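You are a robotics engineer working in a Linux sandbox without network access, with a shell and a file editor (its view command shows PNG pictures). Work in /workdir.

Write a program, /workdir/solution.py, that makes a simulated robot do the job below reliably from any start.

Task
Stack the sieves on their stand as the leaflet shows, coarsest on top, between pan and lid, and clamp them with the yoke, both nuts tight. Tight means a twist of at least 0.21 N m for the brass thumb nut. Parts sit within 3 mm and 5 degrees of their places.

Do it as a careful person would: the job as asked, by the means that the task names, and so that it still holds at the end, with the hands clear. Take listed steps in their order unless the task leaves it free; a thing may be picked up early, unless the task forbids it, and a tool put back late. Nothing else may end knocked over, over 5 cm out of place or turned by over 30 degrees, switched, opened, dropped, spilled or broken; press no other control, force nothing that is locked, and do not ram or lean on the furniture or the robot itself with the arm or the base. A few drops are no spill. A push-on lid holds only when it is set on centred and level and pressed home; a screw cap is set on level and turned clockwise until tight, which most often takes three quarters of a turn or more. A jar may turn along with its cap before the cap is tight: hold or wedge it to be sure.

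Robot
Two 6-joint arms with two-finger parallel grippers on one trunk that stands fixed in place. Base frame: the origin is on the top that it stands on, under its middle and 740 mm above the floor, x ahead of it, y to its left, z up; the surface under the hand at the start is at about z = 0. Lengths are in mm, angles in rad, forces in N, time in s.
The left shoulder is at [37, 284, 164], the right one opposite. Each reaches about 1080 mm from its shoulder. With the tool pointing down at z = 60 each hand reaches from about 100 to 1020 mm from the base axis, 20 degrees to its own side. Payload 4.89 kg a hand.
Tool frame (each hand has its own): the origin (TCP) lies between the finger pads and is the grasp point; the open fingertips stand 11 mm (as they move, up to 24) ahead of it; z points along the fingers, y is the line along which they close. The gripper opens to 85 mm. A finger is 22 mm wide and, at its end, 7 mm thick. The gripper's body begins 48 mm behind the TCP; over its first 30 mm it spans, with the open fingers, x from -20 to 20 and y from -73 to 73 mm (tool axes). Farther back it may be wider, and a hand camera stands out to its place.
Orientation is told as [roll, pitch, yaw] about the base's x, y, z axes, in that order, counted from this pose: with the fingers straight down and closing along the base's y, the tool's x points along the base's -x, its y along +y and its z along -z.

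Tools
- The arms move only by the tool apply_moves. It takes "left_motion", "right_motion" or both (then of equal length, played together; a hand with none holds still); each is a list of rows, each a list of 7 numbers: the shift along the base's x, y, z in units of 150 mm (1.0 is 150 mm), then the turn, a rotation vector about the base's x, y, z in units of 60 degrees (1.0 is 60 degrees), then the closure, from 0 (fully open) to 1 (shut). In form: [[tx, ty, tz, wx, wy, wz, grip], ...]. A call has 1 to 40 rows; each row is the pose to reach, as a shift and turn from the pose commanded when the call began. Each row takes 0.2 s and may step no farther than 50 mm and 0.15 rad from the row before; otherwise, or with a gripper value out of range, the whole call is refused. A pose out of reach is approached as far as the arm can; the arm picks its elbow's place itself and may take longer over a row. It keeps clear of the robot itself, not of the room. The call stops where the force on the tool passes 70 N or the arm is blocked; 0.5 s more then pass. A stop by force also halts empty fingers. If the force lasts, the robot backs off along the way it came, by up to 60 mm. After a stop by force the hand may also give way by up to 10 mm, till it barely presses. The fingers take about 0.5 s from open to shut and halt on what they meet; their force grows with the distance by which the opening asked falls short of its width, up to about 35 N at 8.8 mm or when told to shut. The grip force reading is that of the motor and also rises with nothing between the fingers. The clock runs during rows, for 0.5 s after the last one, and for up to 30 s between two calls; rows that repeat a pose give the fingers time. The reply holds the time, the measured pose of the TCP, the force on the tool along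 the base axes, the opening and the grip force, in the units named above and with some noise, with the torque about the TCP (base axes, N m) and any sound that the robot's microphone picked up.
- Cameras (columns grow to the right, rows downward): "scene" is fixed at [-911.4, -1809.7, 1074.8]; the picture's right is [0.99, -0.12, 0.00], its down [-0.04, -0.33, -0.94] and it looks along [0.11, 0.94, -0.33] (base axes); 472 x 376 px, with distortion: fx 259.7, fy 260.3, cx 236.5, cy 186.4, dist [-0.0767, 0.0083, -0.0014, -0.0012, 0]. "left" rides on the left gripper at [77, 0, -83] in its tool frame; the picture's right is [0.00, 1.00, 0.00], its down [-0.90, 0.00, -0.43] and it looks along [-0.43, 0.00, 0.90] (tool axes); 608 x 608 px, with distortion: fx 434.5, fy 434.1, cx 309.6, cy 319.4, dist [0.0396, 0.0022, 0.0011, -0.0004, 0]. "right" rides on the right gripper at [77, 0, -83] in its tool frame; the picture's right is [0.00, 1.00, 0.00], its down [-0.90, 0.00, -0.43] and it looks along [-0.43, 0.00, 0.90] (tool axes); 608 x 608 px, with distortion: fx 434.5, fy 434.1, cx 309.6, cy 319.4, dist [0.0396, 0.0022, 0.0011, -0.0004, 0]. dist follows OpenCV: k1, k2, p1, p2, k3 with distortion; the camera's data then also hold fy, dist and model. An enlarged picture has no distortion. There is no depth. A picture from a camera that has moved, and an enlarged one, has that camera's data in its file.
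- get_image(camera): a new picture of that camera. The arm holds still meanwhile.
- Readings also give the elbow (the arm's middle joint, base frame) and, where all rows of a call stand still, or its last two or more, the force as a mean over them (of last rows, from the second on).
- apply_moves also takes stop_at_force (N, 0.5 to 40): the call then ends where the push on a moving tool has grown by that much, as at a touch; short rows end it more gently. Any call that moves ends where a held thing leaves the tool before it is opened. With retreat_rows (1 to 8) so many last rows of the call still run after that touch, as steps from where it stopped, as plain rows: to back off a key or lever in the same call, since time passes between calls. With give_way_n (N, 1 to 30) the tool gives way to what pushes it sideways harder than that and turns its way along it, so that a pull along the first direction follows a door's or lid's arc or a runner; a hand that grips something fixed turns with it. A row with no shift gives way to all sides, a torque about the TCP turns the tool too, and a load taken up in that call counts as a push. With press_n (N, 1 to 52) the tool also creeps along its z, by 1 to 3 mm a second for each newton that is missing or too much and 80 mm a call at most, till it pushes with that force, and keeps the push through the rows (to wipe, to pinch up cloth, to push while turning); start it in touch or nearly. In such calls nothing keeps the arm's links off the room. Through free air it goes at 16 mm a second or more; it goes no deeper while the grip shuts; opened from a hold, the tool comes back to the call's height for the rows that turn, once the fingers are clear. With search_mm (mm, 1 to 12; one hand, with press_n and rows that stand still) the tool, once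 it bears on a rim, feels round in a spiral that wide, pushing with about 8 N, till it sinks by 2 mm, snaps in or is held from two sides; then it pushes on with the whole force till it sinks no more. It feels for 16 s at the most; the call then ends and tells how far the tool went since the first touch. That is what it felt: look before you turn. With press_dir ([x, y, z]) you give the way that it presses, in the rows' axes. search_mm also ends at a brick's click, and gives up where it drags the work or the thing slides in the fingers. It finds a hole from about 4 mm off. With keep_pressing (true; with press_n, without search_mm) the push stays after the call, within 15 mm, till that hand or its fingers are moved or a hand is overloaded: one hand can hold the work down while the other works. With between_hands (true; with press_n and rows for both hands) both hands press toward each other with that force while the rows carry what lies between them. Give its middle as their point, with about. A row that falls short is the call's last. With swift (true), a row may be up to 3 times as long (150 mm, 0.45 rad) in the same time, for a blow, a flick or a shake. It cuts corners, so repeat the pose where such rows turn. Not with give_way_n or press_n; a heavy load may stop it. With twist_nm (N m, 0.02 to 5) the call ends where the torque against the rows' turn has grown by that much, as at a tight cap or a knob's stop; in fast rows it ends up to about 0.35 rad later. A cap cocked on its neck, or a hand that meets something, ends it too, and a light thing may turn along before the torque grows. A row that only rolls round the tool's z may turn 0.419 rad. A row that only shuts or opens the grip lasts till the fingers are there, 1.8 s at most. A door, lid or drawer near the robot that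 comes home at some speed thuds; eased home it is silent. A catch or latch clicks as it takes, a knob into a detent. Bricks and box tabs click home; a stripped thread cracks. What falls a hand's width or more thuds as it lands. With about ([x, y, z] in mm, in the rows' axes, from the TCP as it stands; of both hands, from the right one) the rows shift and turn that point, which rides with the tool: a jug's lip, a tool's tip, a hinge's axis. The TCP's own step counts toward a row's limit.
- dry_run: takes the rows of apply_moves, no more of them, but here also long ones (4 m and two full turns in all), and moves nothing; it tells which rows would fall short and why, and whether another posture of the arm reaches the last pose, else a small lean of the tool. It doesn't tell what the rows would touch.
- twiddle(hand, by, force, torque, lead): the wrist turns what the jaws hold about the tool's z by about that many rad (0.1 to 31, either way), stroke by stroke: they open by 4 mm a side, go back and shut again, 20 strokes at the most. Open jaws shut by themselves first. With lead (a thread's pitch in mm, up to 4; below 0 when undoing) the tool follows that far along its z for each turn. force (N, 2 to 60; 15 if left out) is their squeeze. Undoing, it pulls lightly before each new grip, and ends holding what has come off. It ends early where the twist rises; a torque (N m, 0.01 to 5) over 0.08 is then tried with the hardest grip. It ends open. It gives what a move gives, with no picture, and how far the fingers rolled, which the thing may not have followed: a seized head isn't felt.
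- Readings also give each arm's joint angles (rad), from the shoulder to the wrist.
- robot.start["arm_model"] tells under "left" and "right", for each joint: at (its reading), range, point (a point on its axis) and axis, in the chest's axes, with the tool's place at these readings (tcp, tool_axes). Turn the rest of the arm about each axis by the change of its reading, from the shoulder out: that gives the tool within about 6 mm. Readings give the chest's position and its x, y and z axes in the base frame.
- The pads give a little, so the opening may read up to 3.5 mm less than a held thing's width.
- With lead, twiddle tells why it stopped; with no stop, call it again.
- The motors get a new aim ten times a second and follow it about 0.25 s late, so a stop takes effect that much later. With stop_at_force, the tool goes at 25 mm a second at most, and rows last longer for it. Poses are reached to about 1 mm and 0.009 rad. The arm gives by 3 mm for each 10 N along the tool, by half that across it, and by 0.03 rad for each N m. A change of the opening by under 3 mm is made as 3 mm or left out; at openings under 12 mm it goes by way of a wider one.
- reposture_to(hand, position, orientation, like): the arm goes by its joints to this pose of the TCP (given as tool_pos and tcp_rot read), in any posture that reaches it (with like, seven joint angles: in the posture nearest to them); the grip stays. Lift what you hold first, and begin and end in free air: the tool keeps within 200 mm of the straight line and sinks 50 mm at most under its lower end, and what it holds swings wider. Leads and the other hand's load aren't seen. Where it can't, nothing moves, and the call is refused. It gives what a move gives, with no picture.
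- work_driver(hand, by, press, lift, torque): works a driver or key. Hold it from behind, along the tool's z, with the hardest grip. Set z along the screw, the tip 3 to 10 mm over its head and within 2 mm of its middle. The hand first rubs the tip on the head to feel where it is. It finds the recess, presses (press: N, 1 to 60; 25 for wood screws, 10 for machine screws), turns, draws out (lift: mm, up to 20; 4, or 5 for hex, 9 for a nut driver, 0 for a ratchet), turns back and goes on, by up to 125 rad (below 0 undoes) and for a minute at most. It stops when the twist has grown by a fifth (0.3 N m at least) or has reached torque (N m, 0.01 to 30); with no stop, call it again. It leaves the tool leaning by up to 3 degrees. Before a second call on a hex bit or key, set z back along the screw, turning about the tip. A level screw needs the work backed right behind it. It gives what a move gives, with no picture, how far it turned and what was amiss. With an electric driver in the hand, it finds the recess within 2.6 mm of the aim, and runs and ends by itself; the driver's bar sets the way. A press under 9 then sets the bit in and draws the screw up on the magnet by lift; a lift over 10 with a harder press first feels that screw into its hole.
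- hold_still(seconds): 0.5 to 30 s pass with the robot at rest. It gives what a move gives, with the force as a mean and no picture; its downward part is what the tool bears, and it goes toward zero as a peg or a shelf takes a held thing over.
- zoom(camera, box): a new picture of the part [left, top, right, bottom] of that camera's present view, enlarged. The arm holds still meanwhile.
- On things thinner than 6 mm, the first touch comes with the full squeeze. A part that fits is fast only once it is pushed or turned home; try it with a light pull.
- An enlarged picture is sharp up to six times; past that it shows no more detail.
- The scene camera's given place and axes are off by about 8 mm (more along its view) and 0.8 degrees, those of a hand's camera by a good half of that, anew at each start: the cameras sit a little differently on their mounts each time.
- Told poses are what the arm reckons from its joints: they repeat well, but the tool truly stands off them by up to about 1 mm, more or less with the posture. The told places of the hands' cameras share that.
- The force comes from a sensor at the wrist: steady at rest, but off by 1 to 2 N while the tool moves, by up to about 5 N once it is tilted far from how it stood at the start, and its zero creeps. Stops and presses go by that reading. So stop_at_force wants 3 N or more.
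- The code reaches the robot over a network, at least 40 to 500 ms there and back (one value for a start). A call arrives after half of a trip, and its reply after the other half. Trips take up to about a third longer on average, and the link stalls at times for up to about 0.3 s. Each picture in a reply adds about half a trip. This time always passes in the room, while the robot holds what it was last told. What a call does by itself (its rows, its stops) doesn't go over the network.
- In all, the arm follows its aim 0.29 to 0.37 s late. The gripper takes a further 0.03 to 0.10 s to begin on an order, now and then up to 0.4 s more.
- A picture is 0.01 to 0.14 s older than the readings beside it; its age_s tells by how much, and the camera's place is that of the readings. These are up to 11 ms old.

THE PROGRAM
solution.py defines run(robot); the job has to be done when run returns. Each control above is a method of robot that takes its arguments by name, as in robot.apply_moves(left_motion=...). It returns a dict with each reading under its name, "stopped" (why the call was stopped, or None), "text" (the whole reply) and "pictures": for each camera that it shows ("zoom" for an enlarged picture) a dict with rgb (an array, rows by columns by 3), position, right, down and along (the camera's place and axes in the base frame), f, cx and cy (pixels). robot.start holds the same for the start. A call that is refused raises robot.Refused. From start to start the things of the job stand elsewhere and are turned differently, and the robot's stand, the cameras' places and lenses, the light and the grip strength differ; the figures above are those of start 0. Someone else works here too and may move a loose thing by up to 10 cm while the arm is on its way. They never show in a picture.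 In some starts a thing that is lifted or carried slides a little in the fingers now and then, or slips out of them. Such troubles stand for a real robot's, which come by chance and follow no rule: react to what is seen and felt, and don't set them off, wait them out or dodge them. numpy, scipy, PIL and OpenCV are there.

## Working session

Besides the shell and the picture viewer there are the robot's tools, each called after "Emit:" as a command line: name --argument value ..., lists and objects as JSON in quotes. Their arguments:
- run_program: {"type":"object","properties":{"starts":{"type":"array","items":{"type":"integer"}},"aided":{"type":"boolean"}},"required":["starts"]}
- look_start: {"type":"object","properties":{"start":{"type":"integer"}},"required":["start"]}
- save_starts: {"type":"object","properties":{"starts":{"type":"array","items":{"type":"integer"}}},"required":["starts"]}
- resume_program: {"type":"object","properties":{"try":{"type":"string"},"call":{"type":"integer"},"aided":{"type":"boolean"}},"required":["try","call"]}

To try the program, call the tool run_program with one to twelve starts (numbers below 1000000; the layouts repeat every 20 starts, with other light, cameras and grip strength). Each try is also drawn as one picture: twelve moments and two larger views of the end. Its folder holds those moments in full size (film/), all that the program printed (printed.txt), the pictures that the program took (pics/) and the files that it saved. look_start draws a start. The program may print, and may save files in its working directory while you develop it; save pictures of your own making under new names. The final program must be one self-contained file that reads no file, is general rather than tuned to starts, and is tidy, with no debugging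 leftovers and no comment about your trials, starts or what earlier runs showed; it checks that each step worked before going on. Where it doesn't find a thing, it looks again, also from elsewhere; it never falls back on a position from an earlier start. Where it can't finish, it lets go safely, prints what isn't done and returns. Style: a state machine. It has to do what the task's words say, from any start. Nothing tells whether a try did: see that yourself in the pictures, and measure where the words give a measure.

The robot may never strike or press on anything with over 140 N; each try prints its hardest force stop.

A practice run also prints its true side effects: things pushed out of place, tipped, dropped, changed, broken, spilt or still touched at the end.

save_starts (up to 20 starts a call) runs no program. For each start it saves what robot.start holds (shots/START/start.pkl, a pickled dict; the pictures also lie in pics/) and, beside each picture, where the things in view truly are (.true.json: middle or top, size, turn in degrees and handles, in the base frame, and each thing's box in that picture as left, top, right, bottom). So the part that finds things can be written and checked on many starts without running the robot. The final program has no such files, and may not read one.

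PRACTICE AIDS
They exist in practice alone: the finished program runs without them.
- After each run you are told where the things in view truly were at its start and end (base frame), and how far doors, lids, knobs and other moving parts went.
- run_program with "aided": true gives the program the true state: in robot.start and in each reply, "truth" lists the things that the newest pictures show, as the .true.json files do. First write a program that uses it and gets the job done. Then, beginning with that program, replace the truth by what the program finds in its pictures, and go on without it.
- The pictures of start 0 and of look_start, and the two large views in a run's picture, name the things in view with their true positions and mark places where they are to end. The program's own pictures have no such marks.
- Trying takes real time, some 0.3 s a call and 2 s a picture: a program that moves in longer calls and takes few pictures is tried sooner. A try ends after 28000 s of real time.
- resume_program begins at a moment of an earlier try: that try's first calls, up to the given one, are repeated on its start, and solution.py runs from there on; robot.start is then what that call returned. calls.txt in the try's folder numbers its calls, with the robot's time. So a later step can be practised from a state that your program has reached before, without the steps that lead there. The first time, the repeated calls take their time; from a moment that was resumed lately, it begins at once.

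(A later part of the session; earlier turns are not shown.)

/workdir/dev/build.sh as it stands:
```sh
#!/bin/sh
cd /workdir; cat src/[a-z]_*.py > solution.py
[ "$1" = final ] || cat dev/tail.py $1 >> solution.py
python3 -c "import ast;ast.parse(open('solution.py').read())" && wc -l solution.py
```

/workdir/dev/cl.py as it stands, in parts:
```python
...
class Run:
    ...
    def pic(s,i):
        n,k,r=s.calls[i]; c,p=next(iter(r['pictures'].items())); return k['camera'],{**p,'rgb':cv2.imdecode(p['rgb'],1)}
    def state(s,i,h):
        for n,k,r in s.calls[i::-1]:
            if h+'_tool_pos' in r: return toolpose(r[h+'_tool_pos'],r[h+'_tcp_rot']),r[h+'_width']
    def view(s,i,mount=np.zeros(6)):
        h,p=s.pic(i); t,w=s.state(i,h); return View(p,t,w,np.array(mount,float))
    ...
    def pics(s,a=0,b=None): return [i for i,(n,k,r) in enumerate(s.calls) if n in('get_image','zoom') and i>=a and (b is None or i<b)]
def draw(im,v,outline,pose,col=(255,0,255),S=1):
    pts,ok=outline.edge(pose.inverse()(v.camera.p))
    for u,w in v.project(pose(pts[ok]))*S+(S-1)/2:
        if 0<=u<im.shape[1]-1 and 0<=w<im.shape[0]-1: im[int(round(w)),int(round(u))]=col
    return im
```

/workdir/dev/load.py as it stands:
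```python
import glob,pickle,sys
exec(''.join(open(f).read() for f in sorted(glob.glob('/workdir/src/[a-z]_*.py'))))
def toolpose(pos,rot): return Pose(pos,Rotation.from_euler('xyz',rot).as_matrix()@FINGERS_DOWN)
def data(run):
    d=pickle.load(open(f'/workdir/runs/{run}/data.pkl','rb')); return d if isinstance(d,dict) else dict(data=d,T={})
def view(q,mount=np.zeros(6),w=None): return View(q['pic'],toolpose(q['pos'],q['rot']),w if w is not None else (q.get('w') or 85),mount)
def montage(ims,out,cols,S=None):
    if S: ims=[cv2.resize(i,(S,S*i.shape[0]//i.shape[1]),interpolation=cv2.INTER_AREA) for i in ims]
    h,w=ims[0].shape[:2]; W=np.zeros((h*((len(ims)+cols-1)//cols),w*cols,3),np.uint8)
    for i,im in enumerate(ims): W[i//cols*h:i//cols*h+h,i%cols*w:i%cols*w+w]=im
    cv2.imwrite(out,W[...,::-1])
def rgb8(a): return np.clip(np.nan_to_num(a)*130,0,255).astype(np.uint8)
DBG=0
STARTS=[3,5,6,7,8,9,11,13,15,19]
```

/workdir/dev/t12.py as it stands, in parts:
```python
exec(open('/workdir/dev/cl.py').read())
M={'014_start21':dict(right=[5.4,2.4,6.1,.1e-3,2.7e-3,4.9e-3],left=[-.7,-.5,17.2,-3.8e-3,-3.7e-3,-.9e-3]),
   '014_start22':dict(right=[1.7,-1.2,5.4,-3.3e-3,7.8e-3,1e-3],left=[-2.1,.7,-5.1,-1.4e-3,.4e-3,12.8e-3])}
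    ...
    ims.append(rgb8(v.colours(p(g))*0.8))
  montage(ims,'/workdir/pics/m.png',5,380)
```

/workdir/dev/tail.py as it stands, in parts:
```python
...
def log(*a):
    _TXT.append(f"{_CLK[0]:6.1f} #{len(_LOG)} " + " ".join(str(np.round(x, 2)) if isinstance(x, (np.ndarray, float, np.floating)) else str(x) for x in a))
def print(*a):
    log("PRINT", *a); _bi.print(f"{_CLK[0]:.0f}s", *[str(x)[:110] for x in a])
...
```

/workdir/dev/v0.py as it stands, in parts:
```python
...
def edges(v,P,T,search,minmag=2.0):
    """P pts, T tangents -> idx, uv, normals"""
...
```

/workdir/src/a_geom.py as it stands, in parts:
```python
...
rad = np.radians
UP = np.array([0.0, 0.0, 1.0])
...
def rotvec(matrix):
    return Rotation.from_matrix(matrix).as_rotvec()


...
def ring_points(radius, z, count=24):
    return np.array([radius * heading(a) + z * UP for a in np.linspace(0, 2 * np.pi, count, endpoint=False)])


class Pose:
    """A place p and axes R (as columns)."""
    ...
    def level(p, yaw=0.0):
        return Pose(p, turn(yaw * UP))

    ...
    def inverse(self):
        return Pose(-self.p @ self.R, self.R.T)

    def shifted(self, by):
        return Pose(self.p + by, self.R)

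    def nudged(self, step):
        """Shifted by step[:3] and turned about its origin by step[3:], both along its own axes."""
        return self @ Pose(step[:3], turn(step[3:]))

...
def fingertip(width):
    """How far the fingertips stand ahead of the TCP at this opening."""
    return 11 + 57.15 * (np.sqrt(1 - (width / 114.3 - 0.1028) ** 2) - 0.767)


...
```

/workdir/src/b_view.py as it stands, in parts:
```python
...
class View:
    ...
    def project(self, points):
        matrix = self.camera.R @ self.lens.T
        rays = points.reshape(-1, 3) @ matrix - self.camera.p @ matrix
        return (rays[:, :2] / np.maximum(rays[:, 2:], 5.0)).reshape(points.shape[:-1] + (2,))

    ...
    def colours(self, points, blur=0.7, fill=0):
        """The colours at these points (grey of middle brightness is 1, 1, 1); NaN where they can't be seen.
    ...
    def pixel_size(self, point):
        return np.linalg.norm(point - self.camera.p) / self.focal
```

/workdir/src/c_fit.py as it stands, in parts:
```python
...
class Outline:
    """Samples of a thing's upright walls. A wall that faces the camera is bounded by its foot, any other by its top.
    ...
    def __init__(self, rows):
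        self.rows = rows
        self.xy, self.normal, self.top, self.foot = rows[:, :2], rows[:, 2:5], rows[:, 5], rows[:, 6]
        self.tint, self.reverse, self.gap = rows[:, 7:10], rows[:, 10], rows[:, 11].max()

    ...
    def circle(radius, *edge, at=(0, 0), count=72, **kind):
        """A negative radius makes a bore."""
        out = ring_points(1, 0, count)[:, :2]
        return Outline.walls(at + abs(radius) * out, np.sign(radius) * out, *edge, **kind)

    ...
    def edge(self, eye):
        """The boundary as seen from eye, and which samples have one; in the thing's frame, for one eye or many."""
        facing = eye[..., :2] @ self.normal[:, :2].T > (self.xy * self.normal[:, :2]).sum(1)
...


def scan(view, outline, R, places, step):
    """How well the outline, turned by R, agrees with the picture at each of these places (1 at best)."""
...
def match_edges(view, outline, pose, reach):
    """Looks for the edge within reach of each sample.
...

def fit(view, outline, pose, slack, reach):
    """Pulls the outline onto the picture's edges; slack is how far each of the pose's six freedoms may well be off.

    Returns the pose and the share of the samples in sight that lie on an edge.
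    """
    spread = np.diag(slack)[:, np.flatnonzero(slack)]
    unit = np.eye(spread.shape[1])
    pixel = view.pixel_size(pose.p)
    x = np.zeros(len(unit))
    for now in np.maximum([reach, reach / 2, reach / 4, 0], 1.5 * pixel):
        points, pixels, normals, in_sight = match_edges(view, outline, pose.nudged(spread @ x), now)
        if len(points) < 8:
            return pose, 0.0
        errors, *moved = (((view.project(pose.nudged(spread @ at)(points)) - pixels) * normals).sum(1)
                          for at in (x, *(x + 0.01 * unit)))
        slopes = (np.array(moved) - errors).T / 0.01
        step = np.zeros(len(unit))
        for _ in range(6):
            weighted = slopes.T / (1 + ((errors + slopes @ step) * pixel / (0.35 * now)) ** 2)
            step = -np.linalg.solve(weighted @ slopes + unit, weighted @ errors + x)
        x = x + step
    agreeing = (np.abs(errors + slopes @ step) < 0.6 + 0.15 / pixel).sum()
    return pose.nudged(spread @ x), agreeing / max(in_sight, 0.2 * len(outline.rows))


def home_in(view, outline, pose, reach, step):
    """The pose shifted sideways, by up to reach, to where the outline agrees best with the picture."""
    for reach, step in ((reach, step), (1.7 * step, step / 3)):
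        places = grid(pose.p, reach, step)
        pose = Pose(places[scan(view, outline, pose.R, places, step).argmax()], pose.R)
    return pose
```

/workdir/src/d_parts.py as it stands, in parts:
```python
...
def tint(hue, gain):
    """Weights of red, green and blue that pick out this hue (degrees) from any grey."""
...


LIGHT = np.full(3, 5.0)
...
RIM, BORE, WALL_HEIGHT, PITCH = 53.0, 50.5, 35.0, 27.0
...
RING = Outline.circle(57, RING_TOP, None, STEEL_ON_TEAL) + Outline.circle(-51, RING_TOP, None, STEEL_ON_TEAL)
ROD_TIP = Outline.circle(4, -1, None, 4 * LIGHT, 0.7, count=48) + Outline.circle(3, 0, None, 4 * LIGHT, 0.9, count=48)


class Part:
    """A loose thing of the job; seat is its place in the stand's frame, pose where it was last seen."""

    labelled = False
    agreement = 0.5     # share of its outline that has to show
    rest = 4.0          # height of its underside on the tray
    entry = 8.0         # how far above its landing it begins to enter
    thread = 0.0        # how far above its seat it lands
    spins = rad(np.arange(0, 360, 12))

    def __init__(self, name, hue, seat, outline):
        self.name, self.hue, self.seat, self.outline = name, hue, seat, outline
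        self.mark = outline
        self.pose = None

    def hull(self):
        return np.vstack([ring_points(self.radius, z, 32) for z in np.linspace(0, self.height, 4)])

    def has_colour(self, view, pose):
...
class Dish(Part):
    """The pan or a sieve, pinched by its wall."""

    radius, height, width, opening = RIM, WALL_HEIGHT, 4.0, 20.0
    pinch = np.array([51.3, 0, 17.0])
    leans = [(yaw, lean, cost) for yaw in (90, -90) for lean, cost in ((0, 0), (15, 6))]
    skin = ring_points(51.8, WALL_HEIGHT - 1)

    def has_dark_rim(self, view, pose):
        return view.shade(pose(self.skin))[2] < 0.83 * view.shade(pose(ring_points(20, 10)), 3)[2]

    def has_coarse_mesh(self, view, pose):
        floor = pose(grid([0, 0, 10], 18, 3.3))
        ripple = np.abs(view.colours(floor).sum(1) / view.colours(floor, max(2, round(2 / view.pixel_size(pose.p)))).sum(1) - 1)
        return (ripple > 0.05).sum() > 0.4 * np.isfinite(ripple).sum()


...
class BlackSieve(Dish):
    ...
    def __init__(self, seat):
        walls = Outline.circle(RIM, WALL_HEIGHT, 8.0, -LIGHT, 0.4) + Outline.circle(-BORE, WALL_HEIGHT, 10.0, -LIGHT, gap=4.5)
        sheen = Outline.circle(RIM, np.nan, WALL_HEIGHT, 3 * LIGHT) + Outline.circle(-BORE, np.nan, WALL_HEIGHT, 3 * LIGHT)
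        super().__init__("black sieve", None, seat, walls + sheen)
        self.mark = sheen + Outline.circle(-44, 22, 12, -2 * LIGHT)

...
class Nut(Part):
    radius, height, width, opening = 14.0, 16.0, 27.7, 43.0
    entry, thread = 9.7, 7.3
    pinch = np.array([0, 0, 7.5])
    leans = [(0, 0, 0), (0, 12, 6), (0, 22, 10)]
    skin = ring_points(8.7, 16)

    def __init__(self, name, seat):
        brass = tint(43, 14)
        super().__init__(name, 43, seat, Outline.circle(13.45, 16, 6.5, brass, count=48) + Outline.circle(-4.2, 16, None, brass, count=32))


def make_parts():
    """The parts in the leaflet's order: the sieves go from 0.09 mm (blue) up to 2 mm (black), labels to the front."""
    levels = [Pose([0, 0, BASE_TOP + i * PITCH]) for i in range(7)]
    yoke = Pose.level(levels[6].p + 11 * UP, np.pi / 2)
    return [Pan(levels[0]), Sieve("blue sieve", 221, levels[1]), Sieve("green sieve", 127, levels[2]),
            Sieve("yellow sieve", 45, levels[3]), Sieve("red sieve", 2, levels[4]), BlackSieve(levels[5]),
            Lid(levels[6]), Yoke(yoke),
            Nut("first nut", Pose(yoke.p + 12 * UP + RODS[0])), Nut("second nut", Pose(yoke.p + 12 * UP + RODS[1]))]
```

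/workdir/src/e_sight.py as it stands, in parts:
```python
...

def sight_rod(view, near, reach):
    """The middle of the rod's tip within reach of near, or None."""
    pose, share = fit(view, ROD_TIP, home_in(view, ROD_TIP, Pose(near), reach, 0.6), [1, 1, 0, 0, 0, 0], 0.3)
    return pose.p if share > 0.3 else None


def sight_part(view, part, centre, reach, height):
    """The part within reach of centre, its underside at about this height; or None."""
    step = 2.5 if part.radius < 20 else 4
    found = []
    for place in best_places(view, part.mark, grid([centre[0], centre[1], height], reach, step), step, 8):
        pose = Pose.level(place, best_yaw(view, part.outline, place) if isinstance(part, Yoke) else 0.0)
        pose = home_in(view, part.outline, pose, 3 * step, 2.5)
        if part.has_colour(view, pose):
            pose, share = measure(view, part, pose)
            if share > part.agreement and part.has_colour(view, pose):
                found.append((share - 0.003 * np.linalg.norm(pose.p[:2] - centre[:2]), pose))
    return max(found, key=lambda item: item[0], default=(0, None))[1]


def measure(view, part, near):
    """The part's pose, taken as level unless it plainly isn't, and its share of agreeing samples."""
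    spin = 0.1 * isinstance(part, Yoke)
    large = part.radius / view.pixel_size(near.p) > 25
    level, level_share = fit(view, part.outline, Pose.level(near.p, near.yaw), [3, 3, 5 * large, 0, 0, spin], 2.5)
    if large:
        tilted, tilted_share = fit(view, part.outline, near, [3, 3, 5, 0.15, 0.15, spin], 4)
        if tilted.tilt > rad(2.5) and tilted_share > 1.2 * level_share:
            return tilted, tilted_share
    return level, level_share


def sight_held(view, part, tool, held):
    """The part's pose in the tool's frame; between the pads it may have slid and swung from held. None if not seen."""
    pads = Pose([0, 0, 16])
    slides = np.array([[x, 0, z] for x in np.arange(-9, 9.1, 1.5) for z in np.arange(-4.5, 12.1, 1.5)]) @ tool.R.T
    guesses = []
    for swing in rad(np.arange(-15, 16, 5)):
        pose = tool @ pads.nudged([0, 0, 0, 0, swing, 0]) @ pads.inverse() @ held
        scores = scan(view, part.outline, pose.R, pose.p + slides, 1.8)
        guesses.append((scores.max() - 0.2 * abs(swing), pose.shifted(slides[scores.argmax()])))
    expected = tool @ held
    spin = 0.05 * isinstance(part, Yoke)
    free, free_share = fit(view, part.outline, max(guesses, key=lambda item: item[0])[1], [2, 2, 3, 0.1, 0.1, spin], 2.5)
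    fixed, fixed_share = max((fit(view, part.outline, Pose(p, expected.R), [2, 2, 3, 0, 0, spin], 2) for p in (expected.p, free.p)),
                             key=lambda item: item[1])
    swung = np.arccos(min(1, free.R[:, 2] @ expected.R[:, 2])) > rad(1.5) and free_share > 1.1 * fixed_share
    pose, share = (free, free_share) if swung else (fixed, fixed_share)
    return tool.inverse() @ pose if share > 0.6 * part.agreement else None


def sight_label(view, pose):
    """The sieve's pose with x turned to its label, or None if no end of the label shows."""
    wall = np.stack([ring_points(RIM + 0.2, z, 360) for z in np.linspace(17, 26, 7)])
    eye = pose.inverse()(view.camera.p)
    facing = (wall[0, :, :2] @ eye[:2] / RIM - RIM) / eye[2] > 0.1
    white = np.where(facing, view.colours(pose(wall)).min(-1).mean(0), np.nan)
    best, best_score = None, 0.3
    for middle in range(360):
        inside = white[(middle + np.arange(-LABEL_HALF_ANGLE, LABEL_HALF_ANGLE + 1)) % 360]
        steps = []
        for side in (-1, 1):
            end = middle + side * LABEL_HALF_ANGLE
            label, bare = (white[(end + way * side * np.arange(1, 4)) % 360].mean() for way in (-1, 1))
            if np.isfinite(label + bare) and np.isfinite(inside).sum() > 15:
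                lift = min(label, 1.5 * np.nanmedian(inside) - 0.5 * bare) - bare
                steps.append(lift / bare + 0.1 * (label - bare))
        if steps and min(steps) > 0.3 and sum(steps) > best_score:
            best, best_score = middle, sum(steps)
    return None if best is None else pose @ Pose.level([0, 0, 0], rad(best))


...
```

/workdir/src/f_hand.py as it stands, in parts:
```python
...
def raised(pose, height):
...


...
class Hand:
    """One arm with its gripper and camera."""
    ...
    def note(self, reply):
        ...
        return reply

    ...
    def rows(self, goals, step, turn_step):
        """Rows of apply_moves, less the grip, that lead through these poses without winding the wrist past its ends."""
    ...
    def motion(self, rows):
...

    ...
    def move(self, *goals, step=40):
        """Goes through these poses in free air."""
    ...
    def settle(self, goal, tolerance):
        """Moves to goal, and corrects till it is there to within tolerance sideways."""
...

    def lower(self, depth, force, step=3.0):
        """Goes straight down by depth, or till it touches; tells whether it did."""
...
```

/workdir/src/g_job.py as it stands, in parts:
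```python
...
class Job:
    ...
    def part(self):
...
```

```bash
cd /workdir && grep -n "FIND first\|CHOOSE_GRIP first" runs/014_start22/log.txt | cut -c1-120; sed -n '125,150p' runs/014_start22/calls.txt | cut -c1-150; python3 - <<'EOF'
exec(open('/workdir/dev/cl.py').read())
R=Run('014_start22')
for i in range(148,156): print(i,R.calls[i][0],R.calls[i][2].get('clock'),R.calls[i][2].get('left_tool_pos'),R.calls[i][2].get('left_tcp_rot'),R.calls[i][2].get('left_force'),R.calls[i][2].get('left_torque'))
EOF
```

```text
173: 418.8 #350 FIND first nut [ 327.3 -307.1    8.9] yaw 0.0 tilt 9.0 T [([327.0, -307.0, 12.0], 90.0, 0), ([327.0, -36
174: 418.8 #351 CHOOSE_GRIP first nut ('right', 0, 5) cost 7.6 seat True T [([327.0, -307.0, 12.0], 90.0, 0), ([327.0, -
187: 455.2 #377 FIND first nut [ 326.4 -305.3    9.4] yaw 0.0 tilt 9.5 T [([326.0, -305.0, 12.0], 95.0, 0), ([327.0, -36
188: 455.2 #378 CHOOSE_GRIP first nut ('right', 0, 4) cost 8.3 seat True T [([326.0, -305.0, 12.0], 95.0, 0), ([327.0, -
201: 491.4 #404 FIND first nut [ 326.7 -304.7    8.7] yaw 0.0 tilt 9.5 T [([326.0, -305.0, 12.0], 95.0, 0), ([327.0, -36
202: 491.4 #464 CHOOSE_GRIP first nut ('right', 0, 4) cost 8.3 seat True T [([326.0, -305.0, 12.0], 95.0, 0), ([327.0, -
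205: 499.4 #469 FIND first nut [ 324.  -304.7    9.9] yaw 0.0 tilt 0.0 T [([326.0, -305.0, 12.0], 95.0, 0), ([327.0, -36
206: 499.4 #470 CHOOSE_GRIP first nut ('right', 0, 6) cost 7.8 seat True T [([326.0, -305.0, 12.0], 95.0, 0), ([327.0, -
125 168.2 s dry_run
126 171.4 s apply_moves
127 171.4 s get_image
128 171.7 s zoom
129 175.2 s apply_moves
130 175.3 s dry_run
131 177.8 s apply_moves
132 177.9 s get_image
133 178.1 s zoom
134 178.8 s dry_run
135 179.7 s apply_moves
136 179.8 s get_image
137 179.9 s zoom
138 180.7 s dry_run
139 183.7 s apply_moves
140 185.6 s apply_moves
141 185.7 s get_image
142 186.7 s apply_moves
143 188.7 s apply_moves
144 189.8 s apply_moves
145 189.8 s get_image
146 191.6 s apply_moves
147 193.9 s apply_moves
148 196.0 s apply_moves
149 196.1 s get_image
150 197.2 s apply_moves
148 get_image None None None None None
149 apply_moves 197.2 [254.6, 10.1, 295.2] [0.005, 0.0, -1.575] [-0.1, 0.6, -0.9] [-0.08, 0.06, 0.01]
150 apply_moves 199.3 [254.1, 8.6, 161.2] [0.0, -0.004, -1.569] [0.1, 0.0, -1.0] [0.0, 0.07, 0.01]
151 get_image None None None None None
152 apply_moves 200.6 [254.2, 9.4, 154.8] [-0.004, 0.003, -1.569] [0.2, -0.4, -0.8] [0.03, 0.09, 0.02]
153 apply_moves 202.9 [254.8, 9.2, 144.6] [-0.002, 0.003, -1.569] [0.2, 0.0, 1.1] [0.0, 0.01, 0.01]
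154 apply_moves 204.0 [254.8, 9.2, 144.6] [-0.002, 0.003, -1.569] [-0.1, 0.1, -0.1] [-0.02, -0.02, 0.0]
155 apply_moves 205.5 [254.5, 9.4, 295.3] [0.0, 0.002, -1.569] [0.2, -0.1, -0.3] [0.01, 0.04, 0.0]
```

```bash
cd /workdir && cat > dev/x_seat.py <<'EOF'
def _EXPERIMENT(robot):
    h=Hand.__new__(Hand); h.robot=robot; h.name='left'; h.base=np.array([60,420,0.]); h.side=1; h.opening=0; h.mount=np.zeros(6)
    h.note(robot.hold_still(seconds=0.5)); R=h.pose.R
    c=np.array([253.0,10.0,0])
    def T(r): return [(t['centre'],t['yaw'],t['tilt']) for t in robot.get_image(camera='left').get('truth',[]) if t['name'].startswith(('yellow','green'))]
    for d in (1.0,1.7,2.5):
        for u in ([1,0,0],[-1,0,0],[0,1,0],[0,-1,0]):
            h.settle(Pose(c+d*np.array(u)+155*UP,R),0.25)
            r0=robot.hold_still(seconds=0.5); p0=h.pose.p-c
            h.lower(17,4,step=2); z=h.pose.p[2]; r1=robot.hold_still(seconds=0.5)
            f=lambda r,k:np.round(np.array(r['left_'+k])-r0['left_'+k],2)
            msg=[np.round(p0[:2],1),'z',z,np.round((h.pose.p-c)[:2],1),'F',f(r1,'force'),f(r1,'torque')]
            if z>148:
                r2=h.note(robot.apply_moves(**h.motion([np.zeros(6)]*4),press_n=4,press_dir=[0,0,-1])); msg+=['press z',h.pose.p[2],f(r2,'force'),f(r2,'torque'),T(0)]
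            log('X',*msg)
            h.move(raised(h.pose,156))
    log('X end',T(0))
EOF
dev/build.sh dev/x_seat.py
```

```text
1347 solution.py
```

Emit:
resume_program --try "014_start22" --call 152 --aided true

```text
start 22: the program ran to its end; ended at 319 s after 115 calls; force stops 0; side effects: sv yellow is still touched; picture: runs/015_start22/film.png
truly, at the start (base frame, mm): sieve stand middle [305.0, 10.0, 112.0], turned -90.0 degrees; receiver pan middle [327.0, -197.0, 22.0], turned -90.0 degrees; blue sieve middle [437.0, 353.0, 22.0], turned -120.0 degrees; green sieve middle [461.0, -197.0, 22.0], turned -103.0 degrees; yellow sieve middle [297.0, 217.0, 22.0], turned -86.0 degrees; red sieve middle [437.0, 217.0, 22.0], turned -69.0 degrees; black sieve middle [297.0, 353.0, 22.0], turned -52.0 degrees; sieve lid middle [461.0, -333.0, 23.0], turned -90.0 degrees; clamp yoke middle [234.0, -265.0, 17.0], turned -90.0 degrees; sieve stack leaflet middle [656.0, -25.0, 133.0], turned -89.0 degrees; sieve tray middle [365.0, 285.0, 5.0], turned -90.0 degrees; sieve clamp tray middle [365.0, -265.0, 6.0], turned -90.0 degrees
truly, at the end (base frame, mm): sieve stand middle [305.0, 10.0, 112.0], turned -90.0 degrees; receiver pan middle [305.0, 10.0, 41.0], turned -43.0 degrees; blue sieve middle [305.0, 10.0, 68.0], turned -91.0 degrees; green sieve middle [304.0, 11.0, 95.0], turned -94.0 degrees; yellow sieve middle [304.0, 8.0, 131.0], turned -90.0 degrees; red sieve middle [437.0, 217.0, 22.0], turned -69.0 degrees; sieve lid middle [461.0, -333.0, 23.0], turned -90.0 degrees; clamp yoke middle [234.0, -265.0, 17.0], turned -90.0 degrees; brass thumb nut middle [327.0, -307.0, 12.0], turned 90.0 degrees; brass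 thumb nut middle [327.0, -367.0, 12.0], turned 90.0 degrees; sieve clamp tray middle [365.0, -265.0, 6.0], turned -90.0 degrees; sieve tray middle [365.0, 285.0, 5.0], turned -90.0 degrees; sieve stack leaflet middle [656.0, -25.0, 133.0], turned -89.0 degrees
truly, parts that move: card tray right front ear turns from 90 (shut) to 0 (open) degrees: 0 at the start, 0 to 0 on the way, 0 at the end; card tray right outer wall turns from 90 (shut) to 0 (open) degrees: 0 at the start, 0 to 0 on the way, 0 at the end; card tray right back ear turns from 90 (shut) to 0 (open) degrees: 0 at the start, 0 to 0 on the way, 0 at the end; card tray right inner wall turns from 90 (shut) to 0 (open) degrees: 0 at the start, 0 to 0 on the way, 0 at the end
```

```bash
cd /workdir && grep " X " runs/015_start22/log.txt | cut -c1-260
```

```text
 210.6 #10 X [ 0.8 -0.2] z 144.8 [ 0.8 -0.6] F [ 0.2 -0.3  1.9] [ 0.1  -0.03  0.01]
 221.5 #20 X [-0.5 -0.3] z 144.9 [-0.6 -0.5] F [0.2 0.2 2.2] [ 0.04 -0.02  0.  ]
 227.6 #25 X [0.1 0.9] z 144.6 [-0.2  0.6] F [ 0.4 -0.2  2.1] [ 0.07  0.   -0.01]
 236.5 #33 X [ 0.1 -1. ] z 144.6 [ 0.5 -1.1] F [-0.4 -0.3  2. ] [ 0.09 -0.07  0.  ]
 247.3 #43 X [ 1.9 -0.3] z 144.6 [ 1.4 -0.2] F [-0.1 -0.3  1.4] [ 0.04 -0.04  0.01]
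 258.8 #55 X [-2.1  0. ] z 152.7 [-2.1 -0.1] F [-0.2 -0.1  1.7] [ 0.01 -0.01  0.  ] press z 152.7 [-0.4  0.5  4.3] [0.   0.01 0.  ] [([306.0, 10.0, 95.0], -93.0, 0), ([302.0, 10.0, 129.0], -90.0, 1)]
 265.1 #60 X [-0.1  1.6] z 144.7 [0.  1.2] F [ 0.3 -0.2  1.9] [ 0.03 -0.03 -0.01]
 276.7 #72 X [ 0.6 -1.7] z 151.7 [ 0.6 -1.9] F [-0.2 -0.1  0.2] [-0.02 -0.07  0.02] press z 150.6 [-1.   0.9  3.4] [-0.17 -0.19  0.01] [([304.0, 11.0, 95.0], -94.0, 0), ([305.0, 8.0, 128.0], -90.0, 2)]
 284.0 #79 X [ 2.3 -0.1] z 149.3 [ 2.1 -0.3] F [-0.5 -0.2  0.6] [0.08 0.03 0.02] press z 148.0 [-2.4  0.3  4.1] [-0.03 -0.21  0.  ] [([306.0, 10.0, 95.0], -94.0, 0), ([307.0, 10.0, 126.0], -90.0, 1)]
 295.6 #91 X [-2.  -0.4] z 152.5 [-2.3 -0.5] F [0.1 0.  1.1] [ 0.01 -0.02  0.01] press z 152.5 [-0.1  0.1  3.5] [ 0.05 -0.01  0.01] [([305.0, 10.0, 95.0], -94.0, 0), ([302.0, 9.0, 129.0], -90.0, 1)]
 306.4 #101 X [-0.3  2.6] z 145.4 [0.  1.5] F [ 0.3 -0.8  1.4] [ 0.06 -0.04 -0.02]
 318.1 #113 X [-0.5 -2.1] z 151.4 [ 0.  -2.4] F [0.2 0.  0.3] [0.01 0.02 0.  ] press z 150.5 [-0.7  1.2  3.8] [-0.17 -0.13 -0.01] [([304.0, 11.0, 95.0], -94.0, 0), ([304.0, 7.0, 128.0], -90.0, 2)]
 319.2 #115 X end [([304.0, 11.0, 95.0], -94.0, 0), ([304.0, 8.0, 131.0], -90.0, 1)]
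```

```bash
cd /workdir && cp -r src dev/src_v1 && python3 - <<'EOF'
s=open('src/c_fit.py').read()
a=s.index("def fit(view"); b=s.index("def home_in")
s=s[:a]+'''def fit(view, outline, pose, slack, reach, pivot=None):
    """Pulls the outline onto the picture's edges.

    slack is how far the pose may well be off along and about the axes of pivot (its own, if none is given).
    Returns the pose and the share of the samples in sight that lie on an edge.
    """
    pivot = pivot or pose
    spread = np.diag(slack)[:, np.flatnonzero(slack)]
    unit = np.eye(spread.shape[1])
    pixel = view.pixel_size(pose.p)

    def posed(x):
        return pivot.nudged(spread @ x) @ pivot.inverse() @ pose

    x = np.zeros(len(unit))
    for now in np.maximum([reach, reach / 2, reach / 4, 0], 1.5 * pixel):
        points, pixels, normals, in_sight = match_edges(view, outline, posed(x), now)
        if len(points) < 8:
            return pose, 0.0
        errors, *moved = (((view.project(posed(at)(points)) - pixels) * normals).sum(1) for at in (x, *(x + 0.01 * unit)))
        slopes = (np.array(moved) - errors).T / 0.01
        step = np.zeros(len(unit))
        for _ in range(6):
            weighted = slopes.T / (1 + ((errors + slopes @ step) * pixel / (0.35 * now)) ** 2)
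            step = -np.linalg.solve(weighted @ slopes + unit, weighted @ errors + x)
        x = x + step
    agreeing = (np.abs(errors + slopes @ step) < 0.6 + 0.15 / pixel).sum()
    return posed(x), agreeing / max(in_sight, 0.3 * np.isfinite(outline.rows[:, 5:7]).mean(1).sum())


'''+s[b:]
open('src/c_fit.py','w').write(s)

s=open('src/d_parts.py').read()
s=s.replace('''ROD_TIP = Outline.circle(4, -1, None, 4 * LIGHT, 0.7, count=48) + Outline.circle(3, 0, None, 4 * LIGHT, 0.9, count=48)
''','''ROD_FACE = Outline.circle(3, 0, None, 4 * LIGHT, 0.9, count=48)
ROD_TIP = ROD_FACE + Outline.circle(4, -1, None, 4 * LIGHT, 0.7, count=48)
ROD_ON_BASE = Outline.circle(4, -1, None, -tint(183, 30))
''')
s=s.replace('''    spins = rad(np.arange(0, 360, 12))
''','''    spins = rad(np.arange(0, 360, 12))
    slides = np.arange(-9, 9.1, 1.5)    # how far it can slide across the pads
''')
s=s.replace('''    skin = ring_points(51.8, WALL_HEIGHT - 1)
''','''    slides = np.zeros(1)
    skin = ring_points(51.8, WALL_HEIGHT - 1)
''')
a=s.index("        walls = Outline.circle(RIM, WALL_HEIGHT, 8.0, -LIGHT"); b=s.index("        self.mark = sheen")
s=s[:a]+'''        mesh = Outline.circle(-50.3, WALL_HEIGHT, 10.0, -LIGHT, gap=4.5)
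        sheen = Outline.circle(RIM, np.nan, WALL_HEIGHT, 3 * LIGHT) + Outline.circle(-BORE, np.nan, WALL_HEIGHT, 3 * LIGHT)
        super().__init__("black sieve", None, seat, mesh + sheen)
'''+s[b:]
a=s.index("        brass = tint(43, 14)"); b=s.index("def make_parts")
s=s[:a]+'''        brass = tint(108, 30)       # tells brass from the orange yoke as well as from grey
        face = Outline.circle(13.0, 16, np.nan, brass, count=48) + Outline.circle(-4.33, 16, None, brass, count=32)
        super().__init__(name, 43, seat, face + Outline.circle(13.4, np.nan, 6.5, brass, count=48))


'''+s[b:]
s=s.replace("leans = [(0, 0, 0), (0, 12, 6), (0, 22, 10)]","leans = [(0, 0, 0), (0, 12, 6), (0, 22, 10), (0, 35, 16), (0, 50, 22)]")
open('src/d_parts.py','w').write(s)

s=open('src/e_sight.py').read()
a=s.index("def sight_rod"); b=s.index("def sight_part")
s=s[:a]+'''def sight_rod(view, mark, near, reach):
    """The middle of the rod's tip within reach of near, or None."""
    pose, share = fit(view, mark + ROD_FACE, home_in(view, mark, Pose(near), reach, 0.6), [1, 1, 0, 0, 0, 0], 0.3)
    return pose.p if share > 0.3 else None


'''+s[b:]
s=s.replace("large = part.radius / view.pixel_size(near.p) > 25","large = np.linalg.norm(near.p - view.camera.p) < 14 * part.radius")
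a=s.index("def sight_held"); b=s.index("def sight_label")
s=s[:a]+'''def sight_held(view, part, tool, held):
    """The part's pose in the tool's frame; between the pads it may have slid and swung from held. None if not seen."""
    pads, expected = tool @ Pose([0, 0, 16]), tool @ held
    slides = np.array([[x, 0, z] for x in part.slides for z in np.arange(-4.5, 12.1, 1.5)]) @ tool.R.T
    guesses = []
    for swing in rad(np.arange(-15, 16, 5)):
        pose = pads.nudged([0, 0, 0, 0, swing, 0]) @ pads.inverse() @ expected
        scores = scan(view, part.outline, pose.R, pose.p + slides, 1.8)
        guesses.append((scores.max() - 0.2 * abs(swing), pose.shifted(slides[scores.argmax()])))
    play = [0.15 + part.slides.max() / 3, 0.15, 3, 0, 0, 0]
    free, free_share = fit(view, part.outline, max(guesses, key=lambda item: item[0])[1], play[:4] + [0.1, 0], 2.5, pads)
    fixed, fixed_share = max((fit(view, part.outline, Pose(p, expected.R), play, 2, pads) for p in (expected.p, free.p)),
                             key=lambda item: item[1])
    swung = np.arccos(min(1, free.R[:, 2] @ expected.R[:, 2])) > rad(1.5) and free_share > 1.15 * fixed_share
    pose, share = (free, free_share) if swung else (fixed, fixed_share)
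    return tool.inverse() @ pose if share > 0.6 * part.agreement else None


'''+s[b:]
open('src/e_sight.py','w').write(s)
EOF
export OMP_NUM_THREADS=1; cat > dev/t14.py <<'EOF'
exec(open('/workdir/dev/t12.py').read().split("if __name__")[0])
parts={p.name:p for p in make_parts()}
_fit=fit; SH=[]
def fit(*a):
    r=_fit(*a); SH.append(round(float(r[1]),2)); return r
for rn in M:
    R=Run(rn); held=None
    for l in R.log:
        m=re.match(r'\s*\S+ #(\d+) (GRIP|CARRY|AIM) (.*?) held .* at \[(.*?)\] yaw (\S+) tilt (\S+) w (\S+)',l)
        if not m or float(m[7])<1: continue
        n=int(m[1]); i=R.pics(0,n)[-1]; part=parts[m[3]]; h=R.pic(i)[0]; tool,w=R.state(i,h); v=R.view(i,M[rn][h])
        if m[2]=='GRIP':
            held=tool.inverse()@Pose.level(np.array(m[4].split(),float),rad(float(m[5]))); skip=float(m[6])>1 or held.p[2]>42.5+5*(m[3]=='lid'); out=[]
            print(); print(rn[-2:],m[3].ljust(12),end=' ')
        if skip: continue
        SH.clear(); s=sight_held(v,part,tool,held)
        print(s and (s.p-held.p).round(1), s and np.degrees(rotvec(s.R@held.R.T))[1].round(1),max(SH),end=' | ')
EOF
python3 dev/t14.py
```

```text
21 pan          [-1.3  0.1 -2.6] -2.9 0.58 | [ 0.   0.1 -1.9] -0.0 0.37 | [ 0.   0.1 -0.3] -0.0 0.42 | 
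21 blue sieve   [-0.   0.  -0.1] -0.0 0.76 | [-0.4 -0.1  0.6] -0.0 0.72 | [-0.5 -0.1  0.2] 0.0 0.69 | 
21 green sieve  None None 0.21 | [-0.6  0.1  1.8] 0.0 0.69 | [-0.5  0.2  2.3] -0.0 0.49 | 
21 green sieve  
21 yellow sieve [-0.1 -0.  -1.5] -0.0 0.35 | 
21 yellow sieve [-0.3  0.4 -0.4] 0.0 0.72 | [-0.1  0.4  0.3] 0.0 0.89 | [-0.3  0.3 -0. ] -0.0 0.72 | 
21 red sieve    [-0.5 -0.2  1.1] -0.0 0.46 | [-0.3 -0.2 -0.2] -0.0 0.69 | [-0.3 -0.2 -0.8] 0.0 0.53 | 
21 black sieve  [ 0.   0.  -0.3] -0.0 0.42 | [0.  0.1 0.2] -0.0 0.39 | [0.  0.1 0.6] 0.0 0.39 | 
21 lid          [0.1 0.9 0.4] 0.0 0.94 | [ 0.3  0.7 -0.1] -0.0 0.62 | [ 0.8  0.4 -0.3] 0.0 0.51 | 
21 yoke         [ 0.2  0.5 -0. ] -0.0 0.97 | [0.3 0.5 0.1] 0.0 0.96 | 
21 yoke         [-0.3  0.3  0.1] 0.0 0.96 | [0.2 0.2 0.4] 0.0 0.96 | 
21 yoke         [0.1 0.3 0.3] -0.0 1.0 | [0.6 0.3 0.8] 0.0 0.98 | [0.1 0.6 0.5] -0.0 0.97 | 
22 pan          [ 0. -0.  2.] 0.0 0.35 | [1.5 0.  4.2] 3.2 0.51 | [1.2 0.  3.2] 2.9 0.35 | 
22 blue sieve   [-0.3  0.1  0.4] 0.0 0.81 | [-0.5 -0.  -0.9] 0.0 0.88 | [-0.2 -0.1 -0.1] 0.0 0.9 | 
22 green sieve  [0.1 0.3 2.8] -0.0 0.6 | [-0.4  0.2  2.8] 0.0 0.41 | [-0.2  0.3  3. ] -0.0 0.59 | 
22 yellow sieve [-0.1 -0.  -1. ] -0.0 0.86 | [ 0.1  0.1 -0.4] 0.0 0.93 | [-0.   0.  -0.4] 0.0 0.88 | 
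22 red sieve    [-0.1 -0.1 -0.9] -0.0 0.32 | [-0.1 -0.1 -2. ] -0.0 0.46 | [-0.2 -0.  -1.4] -0.0 0.49 | 
22 black sieve  [-0.1  0.  -4.4] 0.0 0.37 | 
22 black sieve  
22 black sieve  [ 4.3 -0.   9.9] 9.9 0.24 | [ 4.4  0.  -3. ] 10.3 0.25 | [-0.   0.  -1.2] -0.0 0.21 | 
22 lid          [-0.1 -0.  -0.2] 0.0 0.79 | [0.1 0.5 4.1] 0.0 0.82 | [0.2 0.6 3.8] 0.0 0.68 | 
22 yoke         [0.3 1.1 0.3] -0.0 0.96 | [0.1 1.  0.4] -0.0 0.96 | [0.1 0.8 0.5] 0.0 0.93 | 
22 first nut    [ 0.4  0.7 -1.1] -0.0 0.8 | [ 2.4  0.  -2.8] 2.9 0.68 | [ 1.7 -0.  -2.7] -0.0 0.67 | 
22 first nut    [ 1.   0.6 -1.4] -0.0 0.83 | [ 0.9 -0.  -1.6] 0.0 0.64 | [ 1.7  0.  -2.7] -0.0 0.66 | 
22 first nut    [ 0.4  0.6 -0.6] 0.0 0.42 | [ 2.6 -0.1 -2.7] 2.3 0.73 | [ 1.9 -0.  -2. ] -0.0 0.64 | 
22 second nut   [ 1.   0.  -1.3] -0.0 0.94 | [ 0.8 -0.  -0.9] -0.0 0.83 | [ 0.5  0.1 -0.5] 0.0 0.77 | 
```

```bash
cd /workdir && export OMP_NUM_THREADS=1; cat > dev/t15.py <<'EOF'
exec(open('/workdir/dev/t12.py').read().split("if __name__")[0])
ims=[]
for rn,ids in (('014_start22',(108,112,326,353,357,76,80)),('014_start21',(177,182,440,144,149))):
    R=Run(rn)
    for i in ids:
        h,p=R.pic(i); tool,w=R.state(i,h); v=R.view(i,M[rn][h]); v.clear[:]=1
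        tip=fingertip(w)
        ys=np.linspace(-35,35,700); zs=np.linspace(tip+8,tip-22,300)
        g=np.array([[[11,y,z] for y in ys] for z in zs])
        c=v.colours(tool(g)); im=rgb8(c*1.3)
        for y in (-w/2,w/2,0): im[:,int((y+35)*10)]=(255,0,0)
        im[80]=(255,0,0)
        cv2.putText(im,f'{rn[-2:]} {h} {w}',(5,20),0,.7,(0,0,255),2)
        ims.append(im)
montage(ims,'/workdir/pics/m.png',3,600)
EOF
python3 dev/t15.py
```

```text
(no output)
```

View /workdir/pics/m.png

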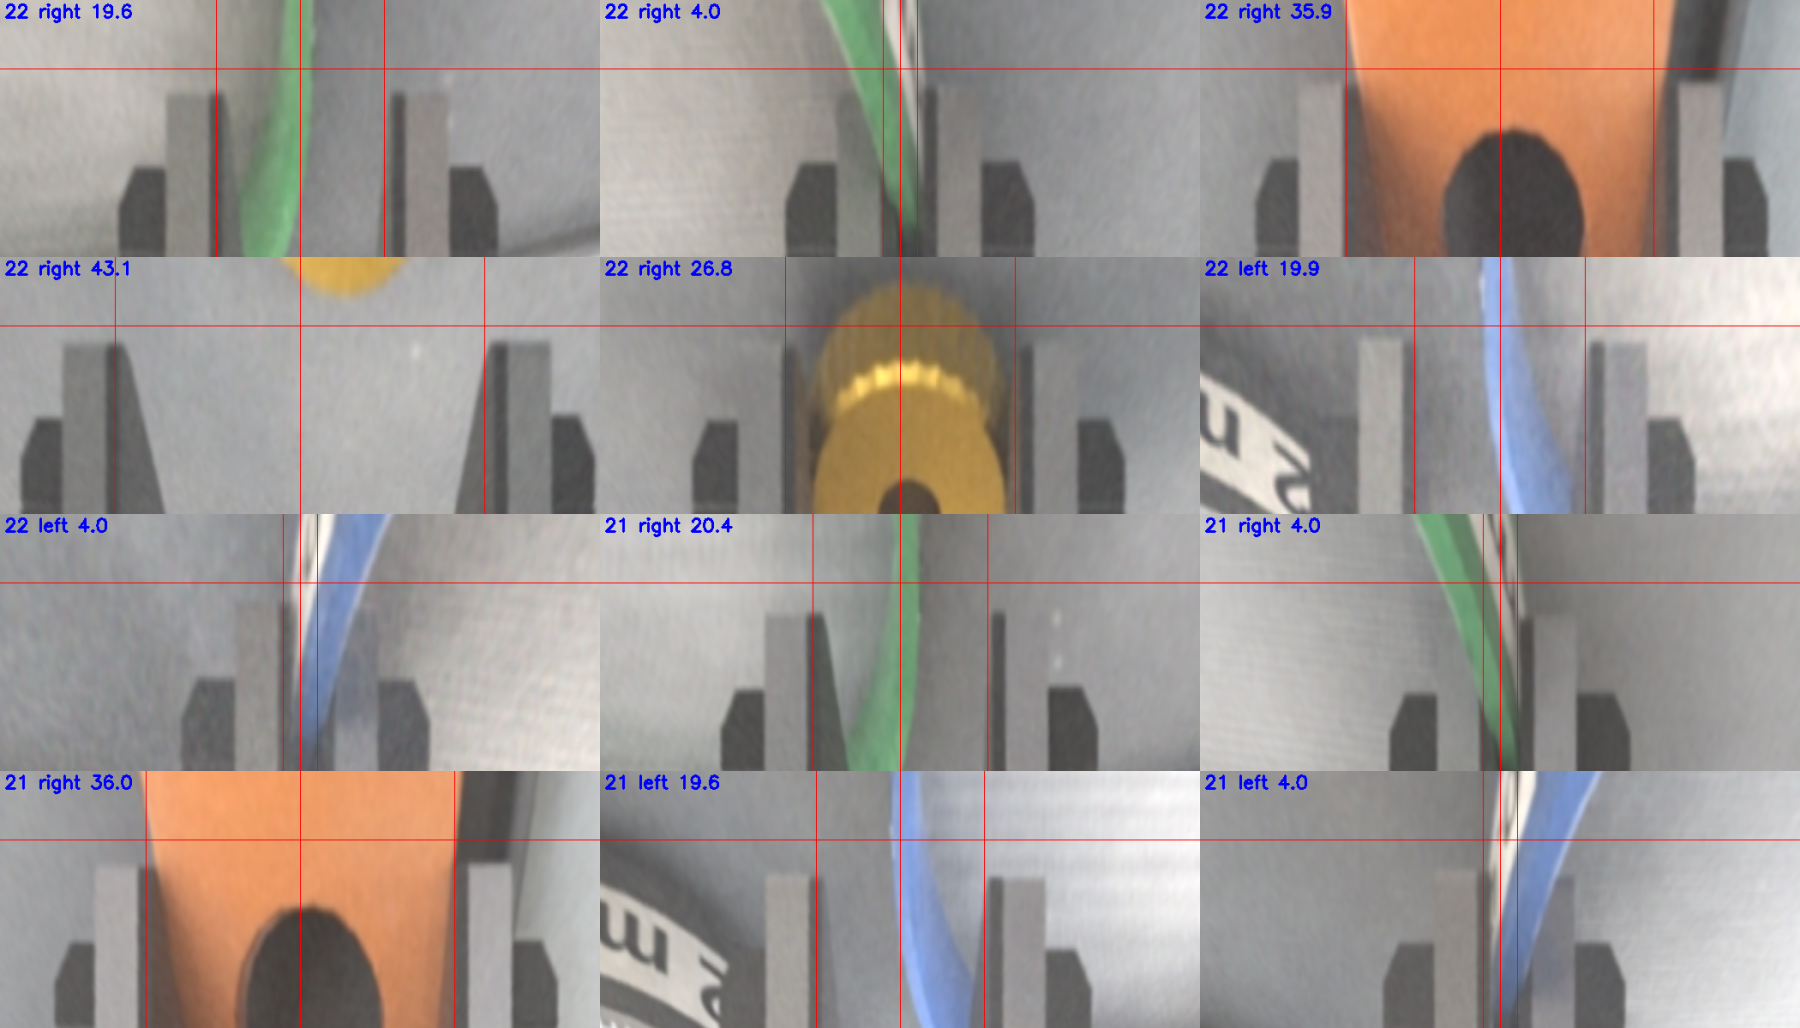

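```bash
cd /workdir && export OMP_NUM_THREADS=1; python3 - <<'EOF'
s=open('dev/t14.py').read()
s=s.replace("""            print(); print(rn[-2:],m[3].ljust(12),end=' ')
""","""            print(); print(rn[-2:],m[3].ljust(12),end=' ')
            p,sh=_fit(v,part.outline,tool@held,[2,2,0.1,0,0,0.05*(m[3]=='yoke')],2); print(((tool.inverse()@p).p-held.p).round(1),round(sh,2),end=' || '); held=tool.inverse()@p
            if 'black' in m[3]: ims.append(draw(rgb8(v.image),v,part.outline,p))
            continue
""").replace("for rn in M:","ims=[]\nfor rn in M:")
s+="""        if 'black' in m[3] and s: ims.append(draw(rgb8(v.image),v,part.outline,tool@s))
montage([ims[i] for i in (0,1,-3,-2)],'/workdir/pics/m.png',2)
"""
open('dev/t14.py','w').write(s)
EOF
python3 dev/t14.py
```

```text
21 pan          [0.5 0.5 0. ] 0.56 || [-0.1  0.  -2.3] 0.0 0.44 | [-0.  -0.  -0.7] -0.0 0.39 | 
21 blue sieve   [-0.   0.1  0. ] 0.74 || [-0.4 -0.2  0.7] -0.0 0.69 | [-0.5 -0.1  0.3] 0.0 0.72 | 
21 green sieve  [-1.2  1.2  0. ] 0.74 || [ 0.1 -0.1  1.3] 0.0 0.32 | [ 0.1 -0.3  2.5] -0.0 0.6 | 
21 green sieve  [ 1.   1.6 -0.3] 0.35 || 
21 yellow sieve [-1.5 -0.5  0. ] 0.74 || 
21 yellow sieve [-0.5  0.5  0. ] 0.75 || [0.3 0.  0.3] 0.0 0.89 | [-0.2  0.   0. ] -0.0 0.89 | 
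21 red sieve    [-0.5 -0.9 -0. ] 0.58 || [-0.2  0.3 -0. ] -0.0 0.81 | [-0.1  0.1 -0.9] 0.0 0.74 | 
21 black sieve  [-0.3 -0.  -0. ] 0.39 || [0.  0.1 0.4] -0.0 0.32 | [0.  0.1 0.8] -0.0 0.44 | 
21 lid          [0.3 1.1 0.1] 0.87 || [-0.3 -0.1  0.1] -0.0 0.78 | [-0.7  0.1  0.7] 0.0 0.78 | 
21 yoke         [0.1 0.4 0.1] 0.98 || [0.2 0.1 0.1] 0.0 0.97 | 
21 yoke         [-0.2  0.4 -0.1] 0.97 || [ 0.5 -0.2  0.5] 0.0 0.95 | 
21 yoke         [0.2 0.3 0.1] 1.0 || [ 0.4 -0.   0.7] -0.0 0.98 | [-0.   0.3  0.3] 0.0 0.97 | 
22 pan          [0.2 0.8 0. ] 0.46 || [0.8 0.  1.6] 1.8 0.46 | [-0.1  0.  -0.9] -0.0 0.35 | 
22 blue sieve   [-0.1  0.2  0. ] 0.75 || [-0.4 -0.1 -0.7] 0.0 0.86 | [-0.1 -0.1  0.1] 0.0 0.86 | 
22 green sieve  [0.6 1.6 0. ] 0.79 || [-0.6  0.   0.5] 0.0 0.74 | [-0.4 -0.   0.8] -0.0 0.76 | 
22 yellow sieve [-0.3  0.2  0. ] 0.81 || [0.1 0.1 0.6] -0.0 0.83 | [ 0.1 -0.   0.2] -0.0 0.86 | 
22 red sieve    [-1.2 -0.7  0. ] 0.83 || [ 0.1  0.1 -0.8] -0.0 0.86 | [0.  0.2 0.1] -0.0 0.74 | 
22 black sieve  [-1.6 -1.2 -0. ] 0.39 || 
22 black sieve  [-0.1 -1.4  0. ] 0.21 || 
22 black sieve  [-1.7  0.9  0. ] 0.43 || [0.1 0.  1.1] -0.0 0.3 | [ 0.1 -0.   0.3] -0.0 0.34 | 
22 lid          [-0.1 -0.  -0. ] 0.79 || [0.2 0.6 4.1] -0.0 0.81 | [0.3 0.6 3.8] -0.0 0.68 | 
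22 yoke         [0.3 1.3 0.2] 0.96 || [-0.2 -0.2  0.2] -0.0 0.96 | [-0.2 -0.4  0.3] -0.0 0.92 | 
22 first nut    [-0.6  1.  -0. ] 0.74 || [ 2.  -0.4 -2. ] -0.0 0.47 | [ 2.9 -0.4 -3.4] -0.0 0.57 | 
22 first nut    [-0.3  0.6 -0. ] 0.75 || [ 1.1 -0.3 -1.4] 0.0 0.56 | [ 2.  -0.1 -2.8] -0.0 0.59 | 
22 first nut    [-0.2  1.3 -0. ] 0.79 || None None 0.3 | [ 4.5 -0.3 -5. ] -0.0 0.36 | 
22 second nut   [-0.2  0.1 -0.1] 0.82 || [ 1.  -0.1 -0.8] -0.0 0.83 | [ 0.7  0.  -0.4] -0.0 0.77 | 
```

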